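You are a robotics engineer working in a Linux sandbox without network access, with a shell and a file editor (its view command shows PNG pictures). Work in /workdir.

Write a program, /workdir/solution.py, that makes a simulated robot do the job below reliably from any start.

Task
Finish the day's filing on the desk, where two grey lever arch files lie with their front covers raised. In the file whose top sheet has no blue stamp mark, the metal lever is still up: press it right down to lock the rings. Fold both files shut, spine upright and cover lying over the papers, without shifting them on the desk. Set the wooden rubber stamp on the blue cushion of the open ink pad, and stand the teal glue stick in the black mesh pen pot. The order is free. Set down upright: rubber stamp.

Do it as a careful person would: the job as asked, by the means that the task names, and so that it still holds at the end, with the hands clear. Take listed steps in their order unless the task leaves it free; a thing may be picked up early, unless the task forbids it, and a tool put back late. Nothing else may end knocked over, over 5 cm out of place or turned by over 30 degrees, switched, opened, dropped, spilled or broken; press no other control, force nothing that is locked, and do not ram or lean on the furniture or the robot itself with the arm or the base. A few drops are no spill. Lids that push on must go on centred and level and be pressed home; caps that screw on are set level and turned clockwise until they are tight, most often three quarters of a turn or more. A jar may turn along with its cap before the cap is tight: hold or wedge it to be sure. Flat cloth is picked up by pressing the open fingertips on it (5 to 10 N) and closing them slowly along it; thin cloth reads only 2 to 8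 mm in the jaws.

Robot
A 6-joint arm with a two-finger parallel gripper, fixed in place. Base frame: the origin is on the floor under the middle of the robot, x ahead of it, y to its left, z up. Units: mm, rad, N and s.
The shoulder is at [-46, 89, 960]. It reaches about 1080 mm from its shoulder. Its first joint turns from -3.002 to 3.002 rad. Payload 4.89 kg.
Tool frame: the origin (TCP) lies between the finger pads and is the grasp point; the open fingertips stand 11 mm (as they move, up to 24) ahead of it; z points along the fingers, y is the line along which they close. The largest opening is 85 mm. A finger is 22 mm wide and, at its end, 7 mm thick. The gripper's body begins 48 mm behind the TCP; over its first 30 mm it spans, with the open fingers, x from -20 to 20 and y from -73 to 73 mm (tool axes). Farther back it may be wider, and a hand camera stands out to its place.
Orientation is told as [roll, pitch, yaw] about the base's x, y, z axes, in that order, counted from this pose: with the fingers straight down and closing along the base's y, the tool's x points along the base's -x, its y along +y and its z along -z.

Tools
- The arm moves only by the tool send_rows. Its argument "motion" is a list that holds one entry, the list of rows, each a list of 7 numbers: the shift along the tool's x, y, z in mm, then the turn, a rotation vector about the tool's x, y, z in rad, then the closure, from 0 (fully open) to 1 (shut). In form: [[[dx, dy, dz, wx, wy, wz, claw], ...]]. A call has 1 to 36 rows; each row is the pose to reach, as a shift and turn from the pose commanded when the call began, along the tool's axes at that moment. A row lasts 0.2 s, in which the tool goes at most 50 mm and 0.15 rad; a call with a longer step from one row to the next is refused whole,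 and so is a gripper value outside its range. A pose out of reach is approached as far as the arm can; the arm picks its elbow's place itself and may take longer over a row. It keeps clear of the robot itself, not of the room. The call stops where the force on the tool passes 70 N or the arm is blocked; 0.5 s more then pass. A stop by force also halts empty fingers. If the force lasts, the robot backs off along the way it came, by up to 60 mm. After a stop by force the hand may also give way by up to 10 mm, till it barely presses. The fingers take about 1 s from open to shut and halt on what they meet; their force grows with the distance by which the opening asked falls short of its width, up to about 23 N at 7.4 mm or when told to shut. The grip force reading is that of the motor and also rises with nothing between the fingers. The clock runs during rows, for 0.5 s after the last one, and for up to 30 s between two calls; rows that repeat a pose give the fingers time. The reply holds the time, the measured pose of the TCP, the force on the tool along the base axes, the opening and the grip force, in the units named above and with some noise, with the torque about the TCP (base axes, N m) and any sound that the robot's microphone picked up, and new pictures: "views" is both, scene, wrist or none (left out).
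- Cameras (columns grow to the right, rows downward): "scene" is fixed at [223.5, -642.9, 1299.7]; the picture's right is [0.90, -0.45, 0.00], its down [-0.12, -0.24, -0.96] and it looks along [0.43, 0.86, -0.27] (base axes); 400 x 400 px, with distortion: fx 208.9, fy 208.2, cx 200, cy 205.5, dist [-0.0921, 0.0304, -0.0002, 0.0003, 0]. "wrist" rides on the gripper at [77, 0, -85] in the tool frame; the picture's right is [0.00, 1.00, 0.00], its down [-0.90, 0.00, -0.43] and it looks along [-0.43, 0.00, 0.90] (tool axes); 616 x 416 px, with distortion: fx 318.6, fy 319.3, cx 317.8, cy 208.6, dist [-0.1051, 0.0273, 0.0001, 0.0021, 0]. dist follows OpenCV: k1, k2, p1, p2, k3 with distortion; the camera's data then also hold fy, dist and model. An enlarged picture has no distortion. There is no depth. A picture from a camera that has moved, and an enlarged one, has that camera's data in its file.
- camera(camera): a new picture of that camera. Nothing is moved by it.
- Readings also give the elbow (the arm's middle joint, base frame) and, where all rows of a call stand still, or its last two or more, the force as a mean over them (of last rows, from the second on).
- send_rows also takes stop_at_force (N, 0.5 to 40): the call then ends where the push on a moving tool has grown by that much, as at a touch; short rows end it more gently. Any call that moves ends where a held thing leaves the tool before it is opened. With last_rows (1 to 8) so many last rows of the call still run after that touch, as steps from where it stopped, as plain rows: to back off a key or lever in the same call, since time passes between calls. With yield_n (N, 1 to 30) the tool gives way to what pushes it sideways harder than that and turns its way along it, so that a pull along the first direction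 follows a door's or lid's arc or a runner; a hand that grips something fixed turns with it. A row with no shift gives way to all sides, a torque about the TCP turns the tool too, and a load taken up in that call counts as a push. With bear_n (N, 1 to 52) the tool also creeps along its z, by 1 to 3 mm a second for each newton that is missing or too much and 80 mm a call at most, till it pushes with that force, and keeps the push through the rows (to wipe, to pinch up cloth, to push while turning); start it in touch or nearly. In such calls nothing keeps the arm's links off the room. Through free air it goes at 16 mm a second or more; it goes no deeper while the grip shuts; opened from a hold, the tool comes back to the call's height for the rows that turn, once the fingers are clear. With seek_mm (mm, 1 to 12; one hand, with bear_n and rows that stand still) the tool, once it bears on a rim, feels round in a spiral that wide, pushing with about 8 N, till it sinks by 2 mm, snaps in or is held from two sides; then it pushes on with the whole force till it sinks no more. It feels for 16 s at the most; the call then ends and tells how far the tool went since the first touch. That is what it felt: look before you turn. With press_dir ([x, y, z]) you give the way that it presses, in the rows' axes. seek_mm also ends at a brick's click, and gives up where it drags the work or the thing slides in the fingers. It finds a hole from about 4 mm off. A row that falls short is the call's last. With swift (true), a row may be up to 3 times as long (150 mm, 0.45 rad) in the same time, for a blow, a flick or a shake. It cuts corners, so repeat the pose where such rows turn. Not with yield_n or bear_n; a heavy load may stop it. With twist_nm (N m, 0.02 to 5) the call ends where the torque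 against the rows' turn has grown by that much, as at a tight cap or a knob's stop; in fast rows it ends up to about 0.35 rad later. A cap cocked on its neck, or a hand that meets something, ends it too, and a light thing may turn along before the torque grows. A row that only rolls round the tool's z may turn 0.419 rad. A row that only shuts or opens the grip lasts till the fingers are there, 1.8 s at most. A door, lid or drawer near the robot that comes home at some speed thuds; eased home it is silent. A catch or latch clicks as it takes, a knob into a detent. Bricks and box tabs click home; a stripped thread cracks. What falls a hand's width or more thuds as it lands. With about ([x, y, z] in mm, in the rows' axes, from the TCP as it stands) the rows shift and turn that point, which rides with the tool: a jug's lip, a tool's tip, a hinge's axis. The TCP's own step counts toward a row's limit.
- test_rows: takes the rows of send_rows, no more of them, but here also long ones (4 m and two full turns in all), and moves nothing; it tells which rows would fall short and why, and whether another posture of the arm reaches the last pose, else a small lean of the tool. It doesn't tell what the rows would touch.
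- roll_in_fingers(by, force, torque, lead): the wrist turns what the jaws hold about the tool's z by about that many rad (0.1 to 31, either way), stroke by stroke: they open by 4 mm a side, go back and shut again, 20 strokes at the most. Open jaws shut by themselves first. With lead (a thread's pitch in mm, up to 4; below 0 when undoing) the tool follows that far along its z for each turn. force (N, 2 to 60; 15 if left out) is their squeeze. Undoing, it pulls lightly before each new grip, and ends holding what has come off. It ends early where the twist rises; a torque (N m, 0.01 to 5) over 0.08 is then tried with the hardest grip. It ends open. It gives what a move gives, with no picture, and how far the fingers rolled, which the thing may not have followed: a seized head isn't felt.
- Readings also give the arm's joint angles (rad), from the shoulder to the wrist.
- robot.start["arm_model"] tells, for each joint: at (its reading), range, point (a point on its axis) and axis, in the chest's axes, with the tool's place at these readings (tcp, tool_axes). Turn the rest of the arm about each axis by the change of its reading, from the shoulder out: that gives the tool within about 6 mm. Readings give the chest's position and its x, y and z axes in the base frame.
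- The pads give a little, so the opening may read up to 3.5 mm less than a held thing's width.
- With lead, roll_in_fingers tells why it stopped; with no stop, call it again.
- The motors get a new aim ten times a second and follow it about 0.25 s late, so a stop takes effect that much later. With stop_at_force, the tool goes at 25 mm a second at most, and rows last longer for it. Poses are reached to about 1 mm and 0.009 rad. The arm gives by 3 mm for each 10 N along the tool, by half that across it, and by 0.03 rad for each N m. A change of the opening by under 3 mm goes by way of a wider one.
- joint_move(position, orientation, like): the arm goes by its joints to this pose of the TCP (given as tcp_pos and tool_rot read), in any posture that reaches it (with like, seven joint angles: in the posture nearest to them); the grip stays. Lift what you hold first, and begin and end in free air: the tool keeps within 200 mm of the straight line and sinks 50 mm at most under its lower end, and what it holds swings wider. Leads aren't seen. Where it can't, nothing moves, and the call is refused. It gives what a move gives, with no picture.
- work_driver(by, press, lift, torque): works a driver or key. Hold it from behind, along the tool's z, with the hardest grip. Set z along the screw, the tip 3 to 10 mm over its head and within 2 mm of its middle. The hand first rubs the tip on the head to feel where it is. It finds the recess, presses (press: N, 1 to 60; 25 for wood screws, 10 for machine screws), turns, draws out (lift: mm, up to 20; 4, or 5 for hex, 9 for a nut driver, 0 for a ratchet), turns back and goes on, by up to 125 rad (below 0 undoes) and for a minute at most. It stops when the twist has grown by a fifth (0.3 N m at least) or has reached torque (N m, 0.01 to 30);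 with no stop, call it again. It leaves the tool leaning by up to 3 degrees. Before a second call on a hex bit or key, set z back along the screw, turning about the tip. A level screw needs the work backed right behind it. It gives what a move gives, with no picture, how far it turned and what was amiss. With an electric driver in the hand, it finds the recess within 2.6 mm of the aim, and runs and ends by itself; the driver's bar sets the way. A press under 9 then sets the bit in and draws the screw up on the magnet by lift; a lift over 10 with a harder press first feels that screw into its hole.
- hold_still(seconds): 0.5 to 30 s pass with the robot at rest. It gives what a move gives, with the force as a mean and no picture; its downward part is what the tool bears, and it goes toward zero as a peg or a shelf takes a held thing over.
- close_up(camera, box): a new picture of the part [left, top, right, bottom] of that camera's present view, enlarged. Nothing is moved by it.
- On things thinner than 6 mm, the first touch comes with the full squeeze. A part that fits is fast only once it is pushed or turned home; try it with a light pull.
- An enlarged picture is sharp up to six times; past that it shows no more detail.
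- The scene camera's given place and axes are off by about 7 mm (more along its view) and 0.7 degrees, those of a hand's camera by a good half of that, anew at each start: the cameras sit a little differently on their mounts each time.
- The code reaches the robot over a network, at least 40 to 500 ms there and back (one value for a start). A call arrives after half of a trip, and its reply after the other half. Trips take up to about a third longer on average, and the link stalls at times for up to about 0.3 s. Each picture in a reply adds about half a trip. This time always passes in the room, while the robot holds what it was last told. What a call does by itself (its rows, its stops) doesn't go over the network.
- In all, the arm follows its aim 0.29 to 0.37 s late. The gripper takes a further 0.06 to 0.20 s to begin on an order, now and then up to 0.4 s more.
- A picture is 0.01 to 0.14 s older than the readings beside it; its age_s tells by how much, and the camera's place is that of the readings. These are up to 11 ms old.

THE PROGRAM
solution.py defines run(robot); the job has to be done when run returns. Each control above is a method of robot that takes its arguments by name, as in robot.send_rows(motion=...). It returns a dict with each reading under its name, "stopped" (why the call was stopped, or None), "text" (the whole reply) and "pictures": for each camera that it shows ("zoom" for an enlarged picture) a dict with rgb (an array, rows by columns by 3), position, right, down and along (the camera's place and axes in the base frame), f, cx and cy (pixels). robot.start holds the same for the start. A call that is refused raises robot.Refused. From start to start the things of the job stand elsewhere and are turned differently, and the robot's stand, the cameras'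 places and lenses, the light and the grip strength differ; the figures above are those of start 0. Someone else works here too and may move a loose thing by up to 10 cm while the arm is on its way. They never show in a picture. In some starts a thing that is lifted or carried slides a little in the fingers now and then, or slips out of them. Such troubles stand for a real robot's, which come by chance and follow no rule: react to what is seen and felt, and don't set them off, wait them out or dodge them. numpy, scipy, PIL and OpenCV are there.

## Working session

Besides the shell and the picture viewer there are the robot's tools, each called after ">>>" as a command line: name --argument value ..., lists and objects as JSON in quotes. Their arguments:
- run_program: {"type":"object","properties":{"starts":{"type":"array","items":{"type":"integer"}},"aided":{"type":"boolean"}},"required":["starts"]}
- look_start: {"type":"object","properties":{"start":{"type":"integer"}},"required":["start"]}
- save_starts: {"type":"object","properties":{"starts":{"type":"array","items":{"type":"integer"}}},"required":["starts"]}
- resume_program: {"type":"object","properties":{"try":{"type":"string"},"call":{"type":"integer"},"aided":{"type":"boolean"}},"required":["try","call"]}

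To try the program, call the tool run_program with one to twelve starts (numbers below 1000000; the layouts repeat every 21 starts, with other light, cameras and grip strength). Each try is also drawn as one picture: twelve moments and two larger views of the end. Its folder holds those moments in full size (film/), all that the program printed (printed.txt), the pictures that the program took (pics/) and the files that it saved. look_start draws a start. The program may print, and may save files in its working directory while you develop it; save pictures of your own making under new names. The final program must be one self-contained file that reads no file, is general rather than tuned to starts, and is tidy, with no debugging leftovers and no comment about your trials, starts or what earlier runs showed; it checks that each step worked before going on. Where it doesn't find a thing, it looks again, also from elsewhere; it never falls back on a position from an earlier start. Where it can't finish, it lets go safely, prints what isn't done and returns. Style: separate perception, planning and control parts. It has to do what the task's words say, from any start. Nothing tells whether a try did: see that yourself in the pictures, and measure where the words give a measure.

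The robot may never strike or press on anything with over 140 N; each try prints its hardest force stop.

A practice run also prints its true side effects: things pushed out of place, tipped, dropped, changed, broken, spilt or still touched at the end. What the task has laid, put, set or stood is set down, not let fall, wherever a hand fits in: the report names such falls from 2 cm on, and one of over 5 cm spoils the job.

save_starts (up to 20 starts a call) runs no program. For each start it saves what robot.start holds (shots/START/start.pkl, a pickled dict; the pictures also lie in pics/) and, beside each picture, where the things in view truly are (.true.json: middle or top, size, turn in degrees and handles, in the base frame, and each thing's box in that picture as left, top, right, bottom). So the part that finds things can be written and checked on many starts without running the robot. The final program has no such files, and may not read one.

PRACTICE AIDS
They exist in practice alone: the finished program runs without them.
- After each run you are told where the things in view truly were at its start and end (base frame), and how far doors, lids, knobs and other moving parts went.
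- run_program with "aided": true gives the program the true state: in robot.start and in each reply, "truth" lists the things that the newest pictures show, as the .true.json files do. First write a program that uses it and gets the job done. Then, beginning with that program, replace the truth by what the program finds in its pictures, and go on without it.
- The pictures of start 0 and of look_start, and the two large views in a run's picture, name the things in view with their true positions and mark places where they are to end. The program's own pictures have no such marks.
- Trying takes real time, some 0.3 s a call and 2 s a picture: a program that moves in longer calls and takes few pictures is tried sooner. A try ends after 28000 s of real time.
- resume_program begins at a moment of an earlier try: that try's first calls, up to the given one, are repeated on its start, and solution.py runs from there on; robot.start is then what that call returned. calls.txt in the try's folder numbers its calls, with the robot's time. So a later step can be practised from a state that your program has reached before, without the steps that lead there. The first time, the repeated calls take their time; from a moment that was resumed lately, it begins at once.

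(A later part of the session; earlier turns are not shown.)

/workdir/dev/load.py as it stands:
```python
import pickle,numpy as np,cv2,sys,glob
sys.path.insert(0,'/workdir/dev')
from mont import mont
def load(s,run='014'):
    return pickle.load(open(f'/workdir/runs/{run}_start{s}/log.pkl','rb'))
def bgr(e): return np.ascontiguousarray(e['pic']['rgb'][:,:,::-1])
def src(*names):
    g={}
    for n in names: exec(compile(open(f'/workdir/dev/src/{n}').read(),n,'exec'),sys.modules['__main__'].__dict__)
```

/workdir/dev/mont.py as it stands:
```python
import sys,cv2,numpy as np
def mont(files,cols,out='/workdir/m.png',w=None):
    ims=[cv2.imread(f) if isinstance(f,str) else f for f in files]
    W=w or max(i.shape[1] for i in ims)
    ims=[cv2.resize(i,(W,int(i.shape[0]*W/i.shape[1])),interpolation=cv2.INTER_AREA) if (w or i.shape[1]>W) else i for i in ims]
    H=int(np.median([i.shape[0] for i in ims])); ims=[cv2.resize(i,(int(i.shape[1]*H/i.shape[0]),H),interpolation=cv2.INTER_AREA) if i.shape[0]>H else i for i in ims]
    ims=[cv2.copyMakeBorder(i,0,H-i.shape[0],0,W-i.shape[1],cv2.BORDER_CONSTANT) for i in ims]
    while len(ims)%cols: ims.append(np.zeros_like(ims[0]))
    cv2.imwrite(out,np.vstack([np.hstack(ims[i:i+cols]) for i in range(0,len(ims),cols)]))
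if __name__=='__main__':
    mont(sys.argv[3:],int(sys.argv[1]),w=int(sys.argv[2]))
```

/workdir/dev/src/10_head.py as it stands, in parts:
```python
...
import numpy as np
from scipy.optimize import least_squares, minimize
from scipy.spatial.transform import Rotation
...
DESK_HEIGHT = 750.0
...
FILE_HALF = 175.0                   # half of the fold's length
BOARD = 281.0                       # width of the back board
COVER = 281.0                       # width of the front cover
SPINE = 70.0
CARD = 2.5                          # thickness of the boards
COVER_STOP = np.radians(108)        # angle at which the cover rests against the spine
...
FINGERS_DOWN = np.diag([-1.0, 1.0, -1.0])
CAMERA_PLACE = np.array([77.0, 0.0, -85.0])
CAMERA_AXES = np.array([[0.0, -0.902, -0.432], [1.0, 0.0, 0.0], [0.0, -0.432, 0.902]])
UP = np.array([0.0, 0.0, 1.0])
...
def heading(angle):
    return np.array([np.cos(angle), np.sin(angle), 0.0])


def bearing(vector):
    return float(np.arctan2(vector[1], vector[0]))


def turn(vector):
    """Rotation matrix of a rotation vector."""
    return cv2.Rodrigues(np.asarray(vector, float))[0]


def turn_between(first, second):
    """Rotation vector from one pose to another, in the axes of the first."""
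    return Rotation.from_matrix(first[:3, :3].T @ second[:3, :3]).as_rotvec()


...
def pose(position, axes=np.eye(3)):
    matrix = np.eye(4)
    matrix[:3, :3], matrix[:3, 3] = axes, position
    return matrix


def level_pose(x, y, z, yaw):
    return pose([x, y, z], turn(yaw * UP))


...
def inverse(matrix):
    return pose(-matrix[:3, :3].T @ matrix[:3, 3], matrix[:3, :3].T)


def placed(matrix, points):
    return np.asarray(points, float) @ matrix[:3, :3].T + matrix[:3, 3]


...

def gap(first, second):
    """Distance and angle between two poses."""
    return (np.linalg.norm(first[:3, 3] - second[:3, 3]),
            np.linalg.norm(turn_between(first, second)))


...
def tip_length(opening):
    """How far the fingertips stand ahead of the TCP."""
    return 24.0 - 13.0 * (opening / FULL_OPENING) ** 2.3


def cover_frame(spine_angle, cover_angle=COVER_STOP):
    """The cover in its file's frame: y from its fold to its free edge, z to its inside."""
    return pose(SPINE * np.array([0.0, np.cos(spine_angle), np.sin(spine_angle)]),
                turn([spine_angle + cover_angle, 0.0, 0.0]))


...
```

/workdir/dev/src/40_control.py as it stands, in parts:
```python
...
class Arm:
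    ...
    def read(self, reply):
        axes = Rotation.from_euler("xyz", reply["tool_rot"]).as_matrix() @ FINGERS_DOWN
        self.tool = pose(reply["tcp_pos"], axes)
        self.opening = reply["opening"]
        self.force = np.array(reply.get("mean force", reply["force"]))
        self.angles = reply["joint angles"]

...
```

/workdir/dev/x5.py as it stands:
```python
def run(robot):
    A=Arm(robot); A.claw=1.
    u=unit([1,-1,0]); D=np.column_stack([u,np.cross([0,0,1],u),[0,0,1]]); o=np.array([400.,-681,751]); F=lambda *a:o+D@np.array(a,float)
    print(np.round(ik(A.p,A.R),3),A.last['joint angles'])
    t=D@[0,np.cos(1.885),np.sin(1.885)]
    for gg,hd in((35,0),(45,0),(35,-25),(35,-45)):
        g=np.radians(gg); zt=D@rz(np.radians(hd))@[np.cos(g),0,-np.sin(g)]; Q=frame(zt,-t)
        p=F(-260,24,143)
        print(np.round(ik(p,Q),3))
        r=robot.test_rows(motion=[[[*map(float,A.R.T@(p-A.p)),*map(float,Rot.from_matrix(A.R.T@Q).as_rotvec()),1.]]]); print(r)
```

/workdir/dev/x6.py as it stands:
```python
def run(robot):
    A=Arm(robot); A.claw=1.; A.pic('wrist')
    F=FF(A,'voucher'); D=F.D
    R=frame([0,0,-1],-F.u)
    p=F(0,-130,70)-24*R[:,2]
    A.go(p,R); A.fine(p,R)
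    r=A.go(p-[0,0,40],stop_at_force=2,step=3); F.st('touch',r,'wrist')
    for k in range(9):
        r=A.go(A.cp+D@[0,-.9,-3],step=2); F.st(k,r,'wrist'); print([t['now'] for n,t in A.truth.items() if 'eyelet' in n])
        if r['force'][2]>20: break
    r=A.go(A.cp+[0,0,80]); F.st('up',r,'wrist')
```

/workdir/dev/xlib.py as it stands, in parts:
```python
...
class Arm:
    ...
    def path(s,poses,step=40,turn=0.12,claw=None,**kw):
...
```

```bash
cd /workdir; cat > dev/src/20_perception.py <<'E'
# ======================================================================================
# Perception: pictures and colours
# ======================================================================================

def ramp(values, zero, one):
    return np.clip((values - zero) / (one - zero), 0.0, 1.0)


def tints(rgb):
    """Redness and blueness (log ratios to green) and brightness of every pixel."""
    smooth = cv2.GaussianBlur(rgb.astype(np.float32), (0, 0), 0.8) + 4.0
    return np.dstack([np.log(smooth[..., 0] / smooth[..., 1]),
                      np.log(smooth[..., 2] / smooth[..., 1]), smooth.mean(axis=2)])


def desk_tint(rgb):
    """The tint of the desk's yellow wood under the present light, or None if none is in view."""
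    pixels = tints(rgb).reshape(-1, 3)
    grey = pixels[(np.abs(pixels[:, 0] - pixels[:, 1]) < 0.3) & (pixels[:, 2] > 30)]
    offset = np.abs(pixels - np.median(grey, axis=0) - [0.18, -0.45, 0.0])
    wood = pixels[(offset[:, 0] < 0.09) & (offset[:, 1] < 0.16)]
    return np.median(wood, axis=0) if len(wood) > 0.02 * len(pixels) else None
E
python3 - <<'E'
import sys; sys.path.insert(0,'dev')
from load import *
src('10_head.py','20_perception.py')
np.set_printoptions(precision=2,suppress=True,linewidth=200)
for s in (0,1,12,13,24,28):
    log,t=load(s)
    print(s,*[desk_tint(e['pic']['rgb']) for e in log])
for s in range(20):
    st=pickle.load(open(f'shots/{s}/start.pkl','rb')); p=st['pictures']['wrist']
    print(s,desk_tint(p['rgb']),p['f'],p['rgb'].shape,np.round(st['tcp_pos']))
E
```

```text
0 [ 0.18 -0.41 75.52] [ 0.17 -0.41 75.85] [ 0.17 -0.41 78.09] [ 0.17 -0.41 70.86] [ 0.17 -0.4  69.65] [ 0.17 -0.4  69.33] [ 0.18 -0.42 72.65] [ 0.18 -0.41 81.63]
1 [ 0.09 -0.39 81.29] [ 0.1  -0.39 88.55] [ 0.09 -0.38 89.63] [ 0.09 -0.38 84.13] [ 0.09 -0.38 79.85] [ 0.09 -0.38 79.43] [ 0.1  -0.39 91.61] [ 0.1  -0.4  95.88]
12 [  0.19  -0.44 112.89] [  0.19  -0.45 101.27] [ 0.19 -0.44 96.35] [  0.19  -0.44 101.48] [ 0.18 -0.44 95.49] [ 0.18 -0.43 90.91] [ 0.19 -0.45 95.43] [  0.18  -0.44 110.36]
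13 [ 0.16 -0.46 77.49] [ 0.17 -0.46 86.92] [ 0.16 -0.46 77.41] [ 0.16 -0.46 78.54] [ 0.16 -0.46 76.22] [ 0.16 -0.46 74.13] [ 0.16 -0.45 87.96] [ 0.17 -0.47 94.33]
24 [ 0.11 -0.43 82.79] [ 0.12 -0.44 83.67] [ 0.11 -0.43 76.86] [ 0.11 -0.43 80.94] [ 0.11 -0.43 84.16] [ 0.11 -0.42 86.18] [ 0.12 -0.44 83.17] [ 0.12 -0.44 91.09]
28 [  0.11  -0.41 102.29] [  0.12  -0.42 103.56] [ 0.11 -0.41 96.39] [ 0.11 -0.41 94.68] [  0.11  -0.41 100.26] [  0.11  -0.4  100.85] [  0.12  -0.42 107.99] [  0.11  -0.42 117.22]
0 [ 0.17 -0.41 71.58] 318.6 (416, 616, 3) [ 288.  481. 1143.]
1 [ 0.09 -0.38 84.06] 318.6 (416, 616, 3) [ 558.   52. 1148.]
2 [ 0.13 -0.4  78.23] 318.6 (416, 616, 3) [ 356.  430. 1166.]
3 [  0.12  -0.4  129.88] 318.6 (416, 616, 3) [ 348.  376. 1080.]
4 [ 0.17 -0.42 86.23] 318.6 (416, 616, 3) [ 560.  -28. 1073.]
5 [ 0.09 -0.4  86.03] 318.6 (416, 616, 3) [ 195. -396. 1142.]
6 [ 0.13 -0.42 94.56] 318.6 (416, 616, 3) [ 376. -506. 1078.]
7 [ 0.13 -0.41 80.9 ] 318.6 (416, 616, 3) [ 381. -238. 1124.]
8 [ 0.19 -0.43 94.39] 318.6 (416, 616, 3) [ 351.  361. 1145.]
9 [ 0.15 -0.43 73.84] 318.6 (416, 616, 3) [ 286. -415. 1148.]
10 [ 0.14 -0.4  69.7 ] 318.6 (416, 616, 3) [ 459.  202. 1124.]
11 [ 0.12 -0.46 84.18] 318.6 (416, 616, 3) [ 620. -123. 1073.]
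12 [ 0.19 -0.44 99.7 ] 318.6 (416, 616, 3) [ 573.   12. 1163.]
13 [ 0.15 -0.45 69.77] 318.6 (416, 616, 3) [ 620.  148. 1060.]
14 [ 0.04 -0.35 98.5 ] 318.6 (416, 616, 3) [ 362.  256. 1121.]
15 [ 0.17 -0.44 77.12] 318.6 (416, 616, 3) [ 415. -377. 1153.]
16 [ 0.16 -0.46 83.32] 318.6 (416, 616, 3) [ 560. -184. 1095.]
17 [ 0.14 -0.46 87.02] 318.6 (416, 616, 3) [ 423. -348. 1165.]
18 [ 0.15 -0.48 78.23] 318.6 (416, 616, 3) [ 108. -430. 1061.]
19 [ 0.14 -0.4  70.57] 318.6 (416, 616, 3) [ 180.  430. 1099.]
```

```bash
cd /workdir; python3 - <<'E'
import sys; sys.path.insert(0,'dev')
from load import *
src('10_head.py','20_perception.py')
np.set_printoptions(precision=2,suppress=True,linewidth=200)
for s in range(20):
    st=pickle.load(open(f'shots/{s}/start.pkl','rb')); p=st['pictures']['wrist']
    R=Rotation.from_euler('xyz',st['tool_rot']).as_matrix()@FINGERS_DOWN
    print(s,(p['position']-st['tcp_pos'])@R,p['along']@R,p['right']@R,p['f'],p['cx'],p['cy'],p['dist'][:2],np.round(st['chest position']))
for s in (24,28):
    e=load(s)[0][0]; p=e['pic']; R=e['tool'][:3,:3]; print(s,(p['position']-e['tool'][:3,3])@R,p['along']@R,p['f'])
E
```

```text
0 [ 75.93   0.35 -85.05] [-0.43  0.    0.9 ] [-0.  1. -0.] 318.6 317.8 208.6 [-0.11  0.03] [ -0.   0. 960.]
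1 [ 76.13  -0.1  -84.95] [-0.43 -0.    0.9 ] [0. 1. 0.] 318.6 317.8 208.6 [-0.11  0.03] [  0.   0. 960.]
2 [ 76.4  -0.7 -84.7] [-0.43 -0.    0.9 ] [-0.  1.  0.] 318.6 317.8 208.6 [-0.11  0.03] [  0.   0. 960.]
3 [ 76.2  -1.  -85. ] [-0.43  0.    0.9 ] [0. 1. 0.] 318.6 317.8 208.6 [-0.11  0.03] [  0.   0. 960.]
4 [ 77.2  -1.  -85.1] [-0.43  0.    0.9 ] [ 0.  1. -0.] 318.6 317.8 208.6 [-0.11  0.03] [  0.  -0. 960.]
5 [ 77.5   -0.77 -85.1 ] [-0.43  0.    0.9 ] [ 0.  1. -0.] 318.6 317.8 208.6 [-0.11  0.03] [  0.   0. 960.]
6 [ 77.1   1.  -84.9] [-0.43  0.    0.9 ] [-0.  1. -0.] 318.6 317.8 208.6 [-0.11  0.03] [ -0.  -0. 960.]
7 [ 76.3   0.3 -84.8] [-0.43  0.    0.9 ] [ 0.  1. -0.] 318.6 317.8 208.6 [-0.11  0.03] [ -0.   0. 960.]
8 [ 77.7  -0.1 -84.9] [-0.43  0.    0.9 ] [0. 1. 0.] 318.6 317.8 208.6 [-0.11  0.03] [ -0.   0. 960.]
9 [ 77.1   0.9 -84.7] [-0.43 -0.    0.9 ] [-0.  1.  0.] 318.6 317.8 208.6 [-0.11  0.03] [  0.   0. 960.]
10 [ 76.3  -0.1 -84.8] [-0.43 -0.    0.9 ] [-0.  1.  0.] 318.6 317.8 208.6 [-0.11  0.03] [  0.   0. 960.]
11 [ 77.7  -0.2 -85.2] [-0.43  0.    0.9 ] [-0.  1. -0.] 318.6 317.8 208.6 [-0.11  0.03] [  0.   0. 960.]
12 [ 76.8  -0.6 -84.8] [-0.43 -0.    0.9 ] [-0.  1.  0.] 318.6 317.8 208.6 [-0.11  0.03] [ -0.   0. 960.]
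13 [ 77.4  -0.1 -83.2] [-0.43  0.    0.9 ] [-0.  1. -0.] 318.6 317.8 208.6 [-0.11  0.03] [  0.  -0. 960.]
14 [ 77.6  -0.2 -84.7] [-0.43  0.    0.9 ] [ 0.  1. -0.] 318.6 317.8 208.6 [-0.11  0.03] [  0.   0. 960.]
15 [ 77.6  -0.3 -85.1] [-0.43  0.    0.9 ] [ 0.  1. -0.] 318.6 317.8 208.6 [-0.11  0.03] [ -0.  -0. 960.]
16 [ 75.7   0.  -85. ] [-0.43  0.    0.9 ] [-0.  1. -0.] 318.6 317.8 208.6 [-0.11  0.03] [ -0.  -0. 960.]
17 [ 77.5   0.3 -84.9] [-0.43  0.    0.9 ] [-0.  1. -0.] 318.6 317.8 208.6 [-0.11  0.03] [ -0.  -0. 960.]
18 [ 77.2   0.5 -84.5] [-0.43  0.    0.9 ] [ 0.  1. -0.] 318.6 317.8 208.6 [-0.11  0.03] [ -0.  -0. 960.]
19 [ 76.7   1.  -84.8] [-0.43  0.    0.9 ] [ 0.  1. -0.] 318.6 317.8 208.6 [-0.11  0.03] [ -0.  -0. 960.]
24 [ 76.04  -0.08 -84.8 ] [-0.43  0.    0.9 ] 318.6
28 [ 75.84   0.27 -85.04] [-0.43  0.    0.9 ] 318.6
```

```bash
cd /workdir; python3 - <<'E'
import sys; sys.path.insert(0,'dev')
from load import *
src('10_head.py','20_perception.py','30_planning.py')
np.set_printoptions(precision=2,suppress=True,linewidth=200)
for s in (0,13,24):
    print(s,*[(e['pic']['position']-e['tool'][:3,3])@e['tool'][:3,:3] for e in load(s)[0]])
ims=[]
for s in (0,13,5,9,16,18):
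    st=pickle.load(open(f'shots/{s}/start.pkl','rb')); p=st['pictures']['wrist']
    im=np.ascontiguousarray(p['rgb'][:,:,::-1]); im=cv2.convertScaleAbs(im,alpha=1.8)
    K=np.array([[p['f'],0,p['cx']],[0,p['fy'],p['cy']],[0,0,1]])
    for sd in (-1,1):
      P=np.array([[11,sd*42.5,11],[11,sd*49.5,11],[-11,sd*42.5,11],[-11,sd*49.5,11],[11,sd*42.5,-26]])
      q=cv2.projectPoints((P-CAMERA_PLACE)@CAMERA_AXES,np.zeros(3),np.zeros(3),K,p['dist'])[0].reshape(-1,2)
      for x in q: cv2.circle(im,tuple(np.round(x).astype(int)),2,(0,0,255),-1)
    ims.append(im[200:])
mont(ims,3)
E
```

```text
0 [ 76.08  -0.51 -84.85] [ 76.33  -1.01 -84.58] [ 75.58  -0.36 -84.8 ] [ 75.45   0.29 -85.05] [ 76.09  -0.3  -84.63] [ 77.02  -0.92 -84.64] [ 76.19  -0.89 -84.81] [ 77.24  -0.91 -84.4 ]
13 [ 76.76   0.36 -83.56] [ 76.28   0.93 -83.43] [ 76.83   0.99 -83.25] [ 77.01   0.43 -83.49] [ 76.68   1.08 -83.38] [ 75.67   0.4  -83.85] [ 76.71   1.06 -83.46] [ 75.28   0.71 -84.25]
24 [ 76.04  -0.08 -84.8 ] [ 76.     0.6  -84.69] [ 76.79   1.01 -85.11] [ 77.1    0.95 -84.88] [ 76.35   0.76 -85.23] [ 75.63  -0.09 -85.21] [ 76.23   1.13 -84.86] [ 75.79  -0.18 -84.91]
```

View /workdir/m.png

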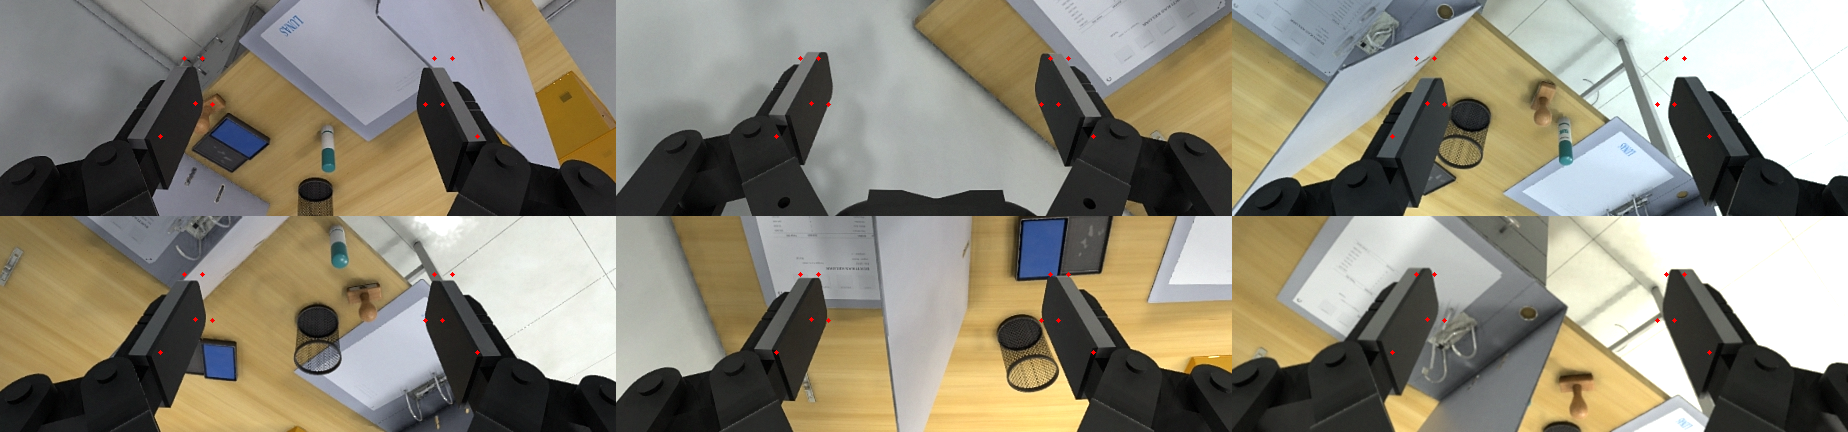

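```bash
cd /workdir; cat > dev/src/20_perception.py <<'E'
# ======================================================================================
# Perception: pictures and colours
# ======================================================================================

def ramp(values, zero, one):
    return np.clip((values - zero) / (one - zero), 0.0, 1.0)


def tints(rgb):
    """Redness and blueness (log ratios to green) and brightness of every pixel."""
    smooth = cv2.GaussianBlur(rgb.astype(np.float32), (0, 0), 0.8) + 4.0
    return np.dstack([np.log(smooth[..., 0] / smooth[..., 1]),
                      np.log(smooth[..., 2] / smooth[..., 1]), smooth.mean(axis=2)])


def desk_tint(rgb):
    """The tint of the desk's yellow wood under the present light, or None if none is in view."""
    pixels = tints(rgb).reshape(-1, 3)
    grey = pixels[(np.abs(pixels[:, 0] - pixels[:, 1]) < 0.3) & (pixels[:, 2] > 30)]
    offset = np.abs(pixels - np.median(grey, axis=0) - [0.18, -0.45, 0.0])
    wood = pixels[(offset[:, 0] < 0.09) & (offset[:, 1] < 0.16)]
    return np.median(wood, axis=0) if len(wood) > 0.02 * len(pixels) else None


@dataclass
class Optics:
    """What all pictures of the hand's camera share."""
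    wood: np.ndarray = None
    mount: np.ndarray = field(default_factory=lambda: np.eye(4))


class View:
    """A picture of the hand's camera, its pixels sorted by colour (0 to 1 for each)."""

    def __init__(self, picture, optics, tool, opening):
        self.optics, self.tool = optics, tool
        self.given = pose(picture["position"],
                          np.column_stack([picture[key] for key in ("right", "down", "along")]))
        self.focal = np.array([picture["f"], picture.get("fy", picture["f"])])
        self.centre = np.array([picture["cx"], picture["cy"]])
        self.distortion = picture.get("dist", np.zeros(5))
        self.size = np.array(picture["rgb"].shape[1::-1])
        self.clear = np.ones(picture["rgb"].shape[:2], np.float32)
        self.hide_hand(opening)
        self.sort_colours(picture["rgb"])

    @property
    def camera(self):
        return self.given @ self.optics.mount

    def project(self, points, camera=None):
        camera = self.camera if camera is None else camera
        local = (points - camera[:3, 3]) @ camera[:3, :3]
        flat = local[..., :2] / np.maximum(local[..., 2:], 1.0)
        square = np.minimum((flat ** 2).sum(axis=-1, keepdims=True), 2.5)
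        k1, k2, p1, p2, _ = self.distortion
        skew = np.clip(flat, -2, 2) @ [[p2], [p1]]
        flat = flat * (1 + k1 * square + k2 * square ** 2 + 2 * skew) + square * [p2, p1]
        return np.clip(flat * self.focal + self.centre, -5000, 5000)

    def at(self, image, pixels):
        """Values of an image of this view at pixels; 0 outside."""
        return map_coordinates(image, [pixels[..., 1], pixels[..., 0]], order=1)

    def hide(self, points):
        """Leave out of account what lies behind the convex hull of these points."""
        hull = cv2.convexHull(np.round(self.project(points)).astype(np.int32))
        cv2.fillConvexPoly(self.clear, hull, 0.0)

    def hide_hand(self, opening):
        inner, tip = opening / 2, tip_length(opening)
        for side in (-1, 1):
            pad = corners((-15, inner - 4, tip - 42), (17, inner + 16, tip + 3))
            link = corners((-20, inner / 2 - 4, -50), (24, inner / 2 + 62, tip - 38))
            for part in (pad, link):
                self.hide(placed(self.tool, part * [1, side, 1]))

    def sort_colours(self, rgb):
        red, blue, light = np.moveaxis(tints(rgb) - self.optics.wood * [1, 1, 0], 2, 0)
        wood = ramp(np.abs(red), 0.09, 0.04) * ramp(np.abs(blue), 0.3, 0.15)
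        lit = light[(wood > 0.5) & (self.clear > 0)]
        usual = np.median(lit) if len(lit) > 0.05 * light.size else self.optics.wood[2]
        light = light / usual
        self.colours = {
            "wood": wood * ramp(light, 0.3, 0.45),
            "ruddy": ramp(red, 0.03, 0.09) * ramp(blue, -0.3, -0.15) * ramp(blue, 0.45, 0.3),
            "teal": ramp(red, -0.25, -0.5) * ramp(blue, 0.8, 0.65),
            "blue": ramp(blue, 0.6, 0.85) * ramp(red, -0.2, -0.35),
            "pale": ramp(blue, 0.1, 0.3) * ramp(light, 0.4, 0.6),
            "dark": ramp(light, 0.75, 0.35),
        }
        plain = rgb.astype(np.float32) / usual
        self.contrast = [plain[..., 2] - plain[..., 0], 0.6 * plain.mean(axis=2)]


# ======================================================================================
# Perception: the desk and the files
# ======================================================================================

CELL = 4.0


def desk_map(views, yaw):
    """From above, along axes turned by `yaw`: the places, bare wood, and what was seen."""
    ticks = np.arange(-1300.0, 1301.0, CELL)
    points = placed(level_pose(0, 0, DESK_HEIGHT, yaw),
                    np.stack(np.meshgrid(ticks, ticks, [0.0], indexing="ij"), -1)[:, :, 0])
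    bare, seen = np.zeros((2, len(ticks), len(ticks)), np.float32)
    for view in views:
        pixels = view.project(points)
        bare = np.maximum(bare, view.at(view.colours["wood"] * view.clear, pixels))
        seen = np.maximum(seen, view.at(view.clear, pixels))
    return points, bare, seen


def desk_direction(views):
    """The compass angle from the desk's front edge to its back."""
    points, bare, seen = desk_map(views, 0.0)
    smooth = cv2.GaussianBlur(bare, (0, 0), 2.0)
    along_x, along_y = np.gradient(smooth)
    weights = (along_x ** 2 + along_y ** 2) * (cv2.erode(seen, np.ones((13, 13))) > 0.9)
    votes = np.histogram(np.arctan2(along_y, along_x) % (np.pi / 2), 180, (0, np.pi / 2),
                         weights=weights)[0]
    edge = np.radians(0.5 * gaussian_filter1d(votes, 3.0, mode="wrap").argmax() + 0.25)
    wood = points[smooth > 0.7]
    return max(edge + np.pi / 2 * np.arange(-2, 2),
               key=lambda angle: np.percentile(wood @ heading(angle), 2))


@dataclass
class File:
    frame: np.ndarray
    spine: float = 0.0
    cover: float = COVER_STOP

    def boards(self):
        """Frame and width of back board, spine and cover; each reaches along its frame's y."""
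        return [(self.frame @ pose([0, -BOARD, 0]), BOARD),
                (self.frame @ pose([0, 0, 0], turn([self.spine, 0, 0])), SPINE),
                (self.frame @ cover_frame(self.spine, self.cover), COVER)]

    def changed(self, change):
        x, y, z, yaw, spine, cover = change
        return File(self.frame @ level_pose(x, y, z, yaw), self.spine + spine, self.cover + cover)

    def hides(self, eye, points):
        """Which points lie behind a board, or nearly so, as seen from `eye`."""
        hidden = np.zeros(len(points), bool)
        for frame, width in self.boards():
            start, ends = placed(inverse(frame), eye), placed(inverse(frame), points)
            part = start[2] / (start[2] - ends[:, 2] + 1e-9)
            x, y, _ = (start + part[:, None] * (ends - start)).T
            hidden |= ((part > 0) & (part < 0.985) & (np.abs(x) < FILE_HALF + 6)
                       & (np.abs(y - width / 2) < width / 2 + 6))
        return hidden

    def outline(self, eye):
        """Points on the boards' outer rims as seen from `eye`, and the rims' directions."""
        points, directions = [], []
        for index, (frame, width) in enumerate(self.boards()):
            rims = [(side * FILE_HALF, y, side, 0) for side in (-1, 1)
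                    for y in np.arange(12.0, width - 8, 14.0)]
            if index != 1:
                rims += [(x, width * index / 2, 0, index - 1) for x in np.arange(-161.0, 162, 14)]
            rims, local = np.array(rims), placed(inverse(frame), eye)
            facing = ((local[:2] - rims[:, :2]) * rims[:, 2:]).sum(axis=1) > 0
            depth = np.where(facing, -1, 1) * np.sign(local[2]) * CARD / 2
            points.append(placed(frame, np.column_stack([rims[:, :2], depth])))
            directions.append(rims[:, [3, 2]] @ frame[:3, :2].T)
        return np.vstack(points), np.vstack(directions)


def spot_files(views, yaw):
    """Rough places of files: covered oblongs with bare desk beside and behind them."""
    points, bare, _ = desk_map(views, yaw)

    def mean(x, y):
        low, high = np.round(np.transpose([x, y]) / CELL).astype(int)
        return np.roll(uniform_filter(bare, high - low), -((low + high) // 2), (0, 1))

    score = ((1 - mean((-FILE_HALF, FILE_HALF), (-BOARD, 0))) ** 3
             * mean((-120, FILE_HALF), (-BOARD - 20, -BOARD))
             * mean((FILE_HALF, FILE_HALF + 20), (-BOARD, -40)))
    files = []
    while score.max() > 0.3:
        x, y, _ = best = points[np.unravel_index(score.argmax(), score.shape)]
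        files.append(File(level_pose(x, y, DESK_HEIGHT + 1.0, yaw)))
        score[np.linalg.norm(points - best, axis=2) < 300] = 0.0
    return files


def find_edges(view, points, directions, reach):
    """Across each edge point: the normal, the pixel of the sharpest change, and its strength."""
    pixels = view.project(points)
    along = view.project(points + directions) - pixels
    along /= np.linalg.norm(along, axis=1, keepdims=True) + 1e-9
    normals = along[:, ::-1] * [1, -1]
    steps = np.arange(-reach - 1.5, reach + 1.6, 0.5)
    probes = (pixels[:, None, None] + steps[:, None, None] * normals[:, None, None]
              + np.arange(-2, 3)[:, None] * along[:, None, None])
    profiles = np.array([view.at(image, probes).mean(axis=2) for image in view.contrast])
    change = np.linalg.norm(profiles[..., 4:] - profiles[..., :-4], axis=0)
    steps = steps[2:-2]
    best = 1 + (change * (1 - 0.4 * (steps / reach) ** 2))[:, 1:-1].argmax(axis=1)
    before, peak, after = (change[np.arange(len(best)), best + step] for step in (-1, 0, 1))
    offset = steps[best] + np.clip(0.25 * (after - before) / (2 * peak - before - after + 1e-6),
                                   -0.5, 0.5)
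    strength = np.where(view.at(view.clear, probes).min(axis=(1, 2)) > 0.9, peak, np.nan)
    return normals, pixels + offset[:, None] * normals, strength


def fit_files(views, files, others=(), calibrate=False):
    """Fit files to the edges in the views, if asked with the camera's place on its mount.

    Returns the fitted files and, for each, the share of its visible outline that was found.
    """
    optics = views[0].optics
    mount = optics.mount
    spread = np.concatenate([np.repeat([4.0, 0.006], 3) * (1.0 if calibrate else 1e-3),
                             *[[20.0, 20.0, 0.5, 0.05, 0.005, 0.02]] * len(files)])

    def unpack(values):
        changes = (values * spread).reshape(-1, 6)
        return (mount @ pose(changes[0, :3], turn(changes[0, 3:])),
                [file.changed(change) for file, change in zip(files, changes[1:])])

    def match(fitted, reach):
        matches, counts = [], np.zeros((len(files), 2))
        for view, (index, file) in itertools.product(views, enumerate(fitted)):
            eye = view.camera[:3, 3]
            points, directions = file.outline(eye)
            normals, pixels, strength = find_edges(view, points, directions, reach)
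            visible = np.isfinite(strength) & ~np.any(
                [other.hides(eye, points) for other in [*fitted, *others]], axis=0)
            good = visible & (strength > 0.04)
            near = np.linalg.norm(pixels - view.project(points), axis=1) < 1.2
            counts[index] += (good & near).sum(), visible.sum()
            matches.append((view, index, eye, good, normals[good], pixels[good]))
        return matches, counts[:, 0] / np.maximum(counts[:, 1], 30)

    def misses(values, matches, scale):
        trial, fitted = unpack(values)
        errors = np.concatenate([
            ((view.project(fitted[index].outline(eye)[0][good], view.given @ trial) - pixels)
             * normals).sum(axis=1) for view, index, eye, good, normals, pixels in matches])
        return np.append(np.sign(errors) * scale * np.sqrt(np.log1p((errors / scale) ** 2)), values)

    values = np.zeros(len(spread))
    for reach in (12, 8, 5, 3, 2):
        matches = match(unpack(values)[1], reach)[0]
        values = least_squares(misses, values, args=(matches, reach / 4), max_nfev=8).x
        optics.mount = unpack(values)[0]
    fitted = unpack(values)[1]
    return fitted, match(fitted, 4)[1]
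E
python3 - <<'E'
import re
p='/workdir/dev/src/10_head.py'; s=open(p).read()
s=s.replace("from scipy.optimize","from scipy.ndimage import gaussian_filter1d, map_coordinates, uniform_filter\nfrom scipy.optimize")
s=s.replace('''def gap(first''','''def corners(low, high):
    return np.array(list(itertools.product(*zip(low, high))), float)


def gap(first''')
open(p,'w').write(s)
E
cat > dev/t1.py <<'E'
import sys,time; sys.path.insert(0,'/workdir/dev')
from load import *
src('10_head.py','20_perception.py')
np.set_printoptions(precision=2,suppress=True,linewidth=200)
ims=[]
for s in (0,1,12,13,24,28):
    log,t=load(s); op=Optics(desk_tint(log[0]['pic']['rgb']))
    V=[View(e['pic'],op,e['tool'],e['opening']) for e in log]
    t0=time.time()
    an=bearing(t['bill file spine']['axis'])
    d0=desk_direction(V[:1]); d=desk_direction(V[:4])
    files=spot_files(V[:4],d)
    def err(f):
        n=min(('bill','voucher'),key=lambda n:np.linalg.norm(f.frame[:3,3]-t[n+' file spine']['pivot']))
        return f"{n[0]} {(f.frame[:3,3]-t[n+' file spine']['pivot'])@turn(an*UP)} {np.degrees([bearing(f.frame[:3,0])-an,f.spine,f.cover])}"
    print(s,np.degrees([an,d0,d]),*map(err,files),round(time.time()-t0,1))
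    files,q=fit_files(V[:4],files,calibrate=True); print('  4:',*map(err,files),q,op.mount[:3,3],np.degrees(turn_between(np.eye(4),op.mount)),round(time.time()-t0,1))
    op.mount=np.eye(4)
    files,q=fit_files(V,files,calibrate=True); print('  8:',*map(err,files),q,op.mount[:3,3],np.degrees(turn_between(np.eye(4),op.mount)),round(time.time()-t0,1))
    for i in (2,4,7):
        v=V[i]; im=cv2.convertScaleAbs(bgr(log[i]),alpha=1.5); im[v.clear==0]//=2; im[v.clear==0]+=np.uint8([0,40,0])
        for f in files:
            P,D=f.outline(v.camera[:3,3]); h=np.any([o.hides(v.camera[:3,3],P) for o in files],0)
            for x in v.project(P[~h]): cv2.circle(im,tuple(np.round(x).astype(int)),1,(0,0,255),-1)
        for sd in (-1,1):
            for x in v.project(placed(v.tool,[[11,sd*42.5,11],[11,sd*49.5,11],[-11,sd*42.5,11],[11,sd*42.5,-26]])): cv2.circle(im,tuple(np.round(x).astype(int)),2,(0,255,255),-1)
        if s in (0,13): ims.append(im)
mont(ims,3)
E
python3 dev/t1.py
```

```text
0 [45.   44.75 44.75] b [14.7  -4.66  0.  ] [ -0.25   0.   108.  ] v [231.73 -13.87   0.  ] [ -0.25   0.   108.  ] 0.5
  4: b [ 1.86 -5.04  0.08] [ -0.27   0.17 108.01] v [227.57   3.75  -0.06] [  4.82  -0.03 107.73] [0.91 0.23] [ 2.63 -3.22 -0.5 ] [ 0.18 -0.33  0.12] 1.9
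  8: b [ 1.64 -0.84  0.45] [  0.12   0.2  107.86] v [236.79  18.58  -0.33] [ 11.71   0.02 109.58] [0.87 0.16] [ 4.38  0.57 -0.69] [ 0.39 -0.08 -0.14] 4.0
1 [-45.   -44.75 -45.25] b [0.69 3.1  0.  ] [ -0.25   0.   108.  ] v [10.26  3.59  0.  ] [ -0.25   0.   108.  ] 0.5
  4: b [-0.63  1.08  0.09] [  0.22   0.1  108.36] v [ 4.85  0.66 -0.01] [  0.02   0.   107.42] [0.97 0.97] [-2.69  2.33  8.18] [-0.31 -0.12 -0.27] 1.9
  8: b [ 0.41 -1.1   0.24] [  0.09   0.18 108.33] v [ 1.95 -0.56 -0.06] [  0.13  -0.01 107.75] [0.92 0.91] [-4.12  3.03  8.  ] [-0.19 -0.19 -0.15] 4.3
12 [ 0.   -0.25 -0.25] v [ 9.12 -3.97  0.  ] [ -0.25   0.   108.  ] b [8.11 3.05 0.  ] [ -0.25   0.   108.  ] 0.5
  4: v [ 3.4  -2.    0.25] [ -0.07   0.21 107.74] b [ 1.03 -0.92 -0.2 ] [  0.21   0.03 108.07] [0.94 0.95] [0.16 1.68 5.38] [ 0.16 -0.26 -0.17] 1.8
  8: v [ 0.86 -1.47  0.12] [  0.03   0.44 107.6 ] b [-0.08 -1.52  0.08] [  0.14   0.12 108.22] [0.89 0.91] [0.12 1.14 5.27] [ 0.24 -0.29 -0.1 ] 4.3
13 [45.   44.25 44.25] v [ 5.32 -3.95  0.  ] [ -0.75   0.   108.  ] b [ 9.12 -4.75  0.  ] [ -0.75   0.   108.  ] 0.5
  4: v [ 2.23 -5.77 -0.3 ] [ -0.56   0.06 107.75] b [ 5.78 -5.11  0.15] [ -0.42   0.03 108.18] [0.95 0.95] [ -1.65   2.76 -10.46] [ 0.04  0.04 -0.07] 1.8
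  8: v [ 0.69  0.64 -0.28] [  0.11   0.21 107.72] b [-0.53  0.9   0.63] [  0.13   0.12 108.42] [0.92 0.89] [ -0.93   4.19 -10.02] [ 0.21  0.53 -0.46] 4.3
24 [45.   44.75 44.75] b [5.05 4.4  0.  ] [ -0.25   0.   108.  ] v [17.32  1.76  0.  ] [ -0.25   0.   108.  ] v [ -67.04 -997.88    0.  ] [ -0.25   0.   108.  ] 0.5
  4: b [-0.7   1.57 -0.03] [  0.31   0.11 108.41] v [3.22 1.72 0.09] [ -0.03   0.05 107.74] v [ -67.04 -997.88    0.  ] [ -0.25   0.   108.  ] [0.95 0.96 0.  ] [1.1  0.24 5.09] [ 0.07 -0.42 -0.25] 2.9
  8: b [ 0.45  0.15 -0.  ] [  0.18   0.23 108.35] v [0.97 0.54 0.12] [  0.1    0.08 107.73] v [ -67.04 -997.88    0.  ] [ -0.25   0.   108.  ] [0.93 0.88 0.  ] [0.42 2.89 5.01] [ 0.31 -0.49 -0.15] 7.8
28 [-45.   -45.25 -45.25] v [13.76  1.37  0.  ] [ -0.25   0.   108.  ] b [8.8  0.19 0.  ] [ -0.25   0.   108.  ] 0.4
  4: v [ 3.   -2.76 -0.07] [ -0.42  -0.06 107.73] b [ 3.48 -2.54  0.16] [ -0.02   0.1  108.35] [0.99 0.94] [-0.72  3.7  10.39] [ 0.12 -0.34 -0.36] 1.7
  8: v [ 2.83 -0.38 -0.13] [ -0.18  -0.03 107.88] b [ 1.83 -0.25  0.34] [  0.29   0.18 108.4 ] [0.96 0.94] [-1.17  5.39 10.06] [ 0.27 -0.13 -0.42] 4.4
```

View /workdir/m.png

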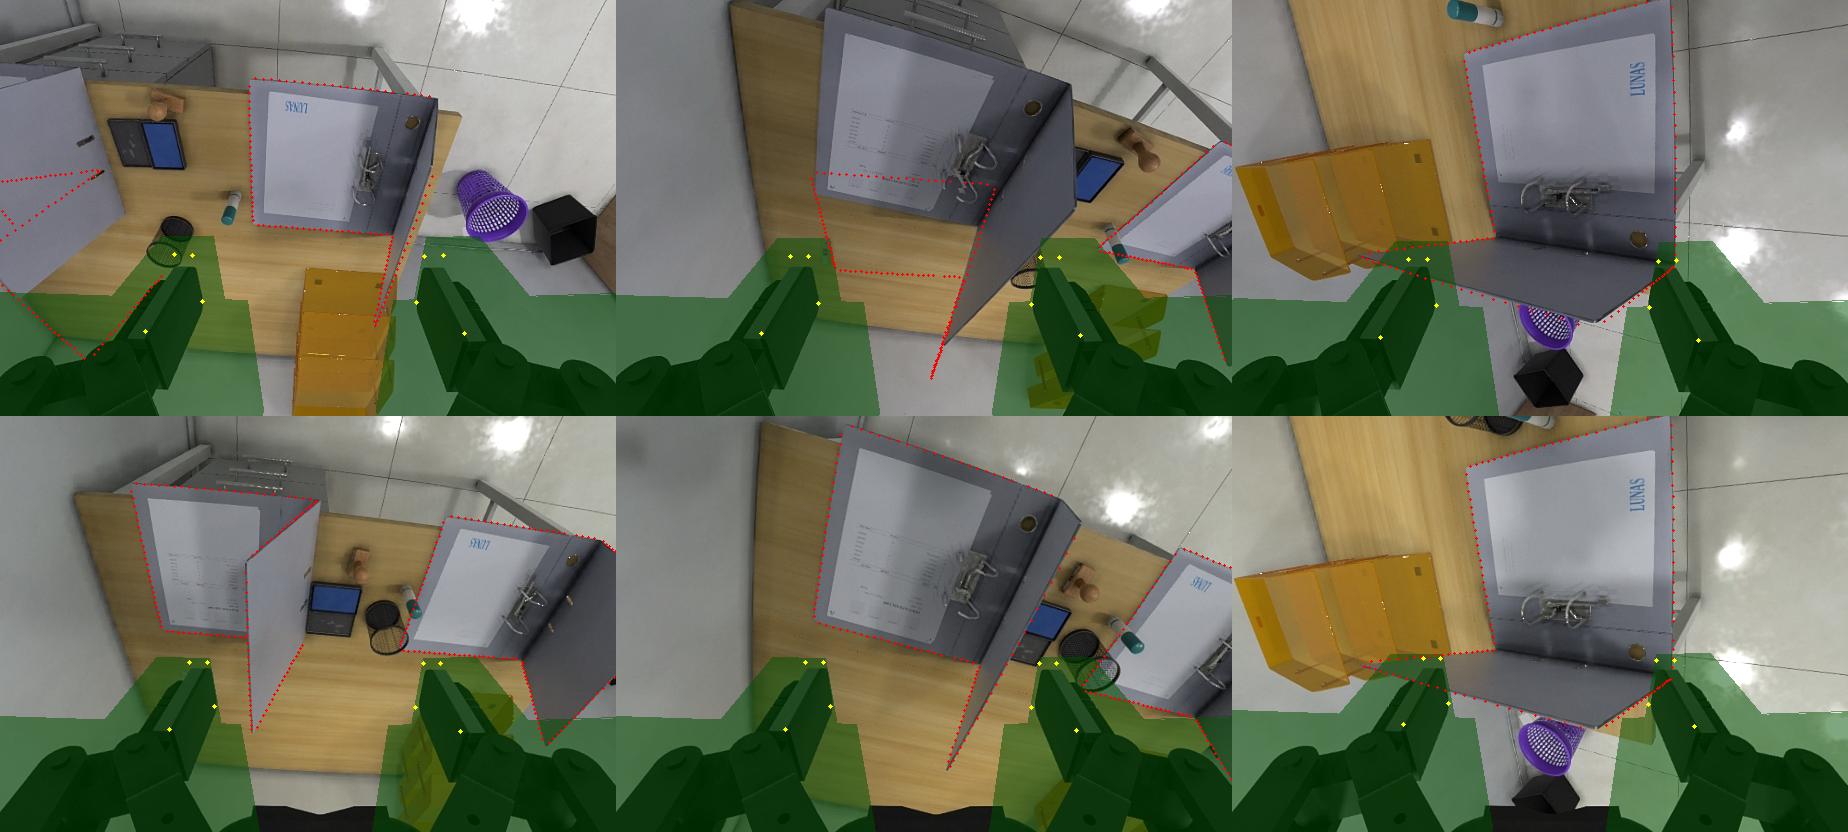

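```bash
cd /workdir; cat > dev/t2.py <<'E'
import sys,time; sys.path.insert(0,'/workdir/dev')
from load import *
src('10_head.py','20_perception.py')
np.set_printoptions(precision=2,suppress=True,linewidth=200)
S=[]
for s in (0,1,12,13,24,28):
    log,t=load(s); op=Optics(desk_tint(log[0]['pic']['rgb']))
    V=[View(e['pic'],op,e['tool'],e['opening']) for e in log]
    an=bearing(t['bill file spine']['axis'])
    T=[File(pose(t[n+' file spine']['pivot'],turn(an*UP))) for n in ('voucher','bill')]
    files,q=fit_files(V,T,calibrate=True)
    S.append((V,T,files,op))
def rimpts(frame,width,index,eye,d):
    rims=[(side*d['half'][index],y,side,0) for side in (-1,1) for y in np.arange(12.0,width-8,14.0)]
    if index!=1: rims+=[(x,d['end'][index],0,index-1) for x in np.arange(-161.0,162,14)]
    rims=np.array(rims); local=placed(inverse(frame),eye)
    facing=((local[:2]-rims[:,:2])*rims[:,2:]).sum(1)>0
    depth=np.where(facing,-1,1)*np.sign(local[2])*d['t']/2+d['off'][index]
    return placed(frame,np.column_stack([rims[:,:2],depth]))
M=[]
for k,(V,T,files,op) in enumerate(S):
    for v in V:
        for i,f in enumerate(files):
            eye=v.camera[:3,3]; P,D=f.outline(eye); n,px,st=find_edges(v,P,D,2)
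            good=np.isfinite(st)&(st>0.08)&~np.any([o.hides(eye,P) for o in files],0)
            M.append((k,v,i,eye,good,n[good],px[good]))
for mode in ('given','tool'):
  def res(x,ret=False):
    d=dict(half=[175+x[0],175+x[0],175+x[1]],end=[x[2],0,281+x[3]],t=2.5+x[4],off=[x[5],x[5],x[6]])
    out=[];pri=[]
    for k,v,i,eye,good,n,px in M:
        y=x[8+12*k:20+12*k]; mount=pose(y[:3],turn(y[3:6]/500))
        dx=y[6+3*i:9+3*i]
        f=S[k][1][i].changed([dx[0],dx[1],0,dx[2]/500,0,x[7]/280])
        P=np.vstack([rimpts(fr,w,j,eye,d) for j,(fr,w) in enumerate(f.boards())])[good]
        g=v.given if mode=='given' else pose(placed(v.tool,CAMERA_PLACE),v.given[:3,:3])
        out.append(((v.project(P,g@mount)-px)*n).sum(1))
    for k in range(6): pri+=list(x[14+12*k:20+12*k]*[3,3,3,3,3,3])
    e=np.concatenate(out)
    if ret: return e
    return np.r_[np.sign(e)*0.5*np.sqrt(np.log1p((e/0.5)**2)),pri]
  r=least_squares(res,np.zeros(8+72),max_nfev=12); e=res(r.x,True)
  print(mode,r.cost,np.median(abs(e)),r.x[:8]); print(r.x[8:].reshape(6,12))
E
time python3 dev/t2.py
```

```text
given 432.33876929258537 0.24562358490767336 [-0.39 -1.24 -0.72  1.63 -0.78  2.72 -0.83  1.03]
[[  5.13   0.55  -2.08   3.39  -1.38  -0.78   0.92  -0.06   0.     0.41  -0.6   -0.  ]
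 [ -4.93   1.29   6.1   -3.36  -1.02  -1.41   0.82   0.33   0.1   -0.2   -0.75  -0.02]
 [  0.07   0.82   3.35   1.1   -2.2   -1.2    0.1   -0.24  -0.08  -0.38  -0.84  -0.22]
 [ -2.13   3.71 -11.55   1.09   4.92  -3.82  -0.01   0.91  -0.35  -0.34   0.24  -0.15]
 [ -0.63   1.16   3.07   1.13  -3.98  -1.19   0.29   0.87  -0.01   0.06  -0.22   0.11]
 [ -0.87   4.99   8.08   2.03  -1.15  -4.01   0.45   0.6   -0.23   0.4   -0.24   0.1 ]]
tool 407.0749601111278 0.2327424154373678 [-0.37 -1.14 -0.88  0.92 -0.74  1.85 -0.41  0.88]
[[ 4.75  0.27 -1.32  3.14 -1.13 -0.78  0.62  0.11 -0.04 -0.02 -0.09 -0.04]
 [-5.05  1.8   7.19 -3.04 -0.9  -1.32  0.55  0.12  0.09 -0.41 -0.89 -0.08]
 [ 0.3   0.27  4.29  1.11 -2.55 -1.22  0.06  0.15 -0.11 -0.22 -0.45 -0.2 ]
 [-1.39  3.82 -9.03  1.52  4.76 -3.97  0.34  0.65 -0.24  0.09  0.03 -0.17]
 [-0.28  1.93  3.86  1.64 -4.01 -1.16  0.37  0.43 -0.03  0.05 -0.6  -0.  ]
 [-1.14  5.16  9.25  2.09 -0.97 -3.9   0.16  0.69 -0.26  0.18 -0.13  0.07]]
real	1m2.905s
user	1m20.106s
sys	0m1.046s
```

```bash
cd /workdir; python3 - <<'E'
import sys; sys.path.insert(0,'dev')
from load import *
src('10_head.py','20_perception.py')
np.set_printoptions(precision=2,suppress=True,linewidth=200)
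for s in (0,13,24):
    out=[]
    for e in load(s)[0]:
        p=e['pic']; G=np.column_stack([p[k] for k in ('right','down','along')])
        out.append(Rotation.from_matrix(e['tool'][:3,:3].T@G@CAMERA_AXES.T).as_rotvec()*1000)
    print(s,*out)
E
grep -n "close_up\|box" dev/x[1-6].py dev/xlib.py | head -5; cat runs/012_start6/pics/121_*.json runs/012_start6/pics/120_*.json 2>/dev/null; ls runs/012_start6/pics | tr '\n' ' '
```

```text
0 [ 1.23 -1.3   1.82] [ 1.6  -0.52  0.43] [ 1.19 -0.59  0.27] [-0.49  1.27  0.9 ] [0.96 0.73 0.9 ] [2.64 2.04 0.59] [-0.07 -1.18  0.4 ] [2.59 1.12 0.49]
13 [-1.12  0.61  2.06] [-0.09 -0.45  1.34] [ 0.47 -0.38  1.5 ] [0.16 0.69 2.07] [0.12 0.51 2.85] [1.04 2.02 1.3 ] [0.51 0.37 3.13] [1.86 2.96 2.83]
24 [ 0.35  1.92 -1.5 ] [ 1.07  3.17 -1.83] [ 2.51  2.17 -1.47] [ 0.76 -0.31 -0.94] [ 1.43  1.62 -1.01] [ 0.99  3.8  -0.78] [2.61 2.7  0.19] [ 1.42  1.84 -1.18]
dev/xlib.py:46:    def pic(s,cam='wrist',box=None):
dev/xlib.py:47:        rep=s.r.close_up(camera=cam,box=box) if box else s.r.camera(camera=cam)
095_wrist.json 095_wrist.png 096_wrist.json 096_wrist.png 101_wrist.json 101_wrist.png 103_wrist.json 103_wrist.png 106_wrist.json 106_wrist.png 108_wrist.json 108_wrist.png 110_wrist.json 110_wrist.png 112_wrist.json 112_wrist.png 115_wrist.json 115_wrist.png 117_wrist.json 117_wrist.png 122_zoom.json 122_zoom.png 127_zoom.json 127_zoom.png 132_zoom.json 132_zoom.png 137_zoom.json 137_zoom.png 
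```

```bash
cd /workdir; sed -i "s/for mode in ('given','tool'):/for mode in ('full',):/; s/g=v.given if mode=='given' else pose(placed(v.tool,CAMERA_PLACE),v.given\[:3,:3\])/g=v.tool@pose(CAMERA_PLACE,Rotation.from_matrix(CAMERA_AXES).as_matrix())/" dev/t2.py; python3 dev/t2.py; grep -n "pic(" dev/x6.py dev/x5.py | head
```

```text
full 426.62885673328105 0.24467641360255732 [-0.25 -1.   -0.57  0.52 -1.02  1.08 -0.58  0.85]
[[ 4.93  0.04 -1.1   3.62 -1.52 -1.24  0.34  0.01 -0.03 -0.72 -0.41 -0.05]
 [-3.65  2.11  7.84 -1.69 -1.53 -1.82  0.5   0.28  0.03 -0.04 -0.6  -0.02]
 [ 0.74  0.21  4.86  1.89 -3.03 -1.43  0.31  0.09  0.01 -0.2  -0.29 -0.13]
 [-1.62  2.85 -8.97  1.3   4.68 -3.41  0.28  0.49 -0.17 -0.27  0.08 -0.04]
 [-0.15  2.26  4.59  3.07 -4.11 -2.16  0.22  0.71  0.03  0.27 -0.27  0.16]
 [-1.03  4.78  9.69  2.84 -0.65 -4.    0.56  0.22 -0.14  0.24 -0.3   0.09]]
dev/x6.py:2:    A=Arm(robot); A.claw=1.; A.pic('wrist')
```

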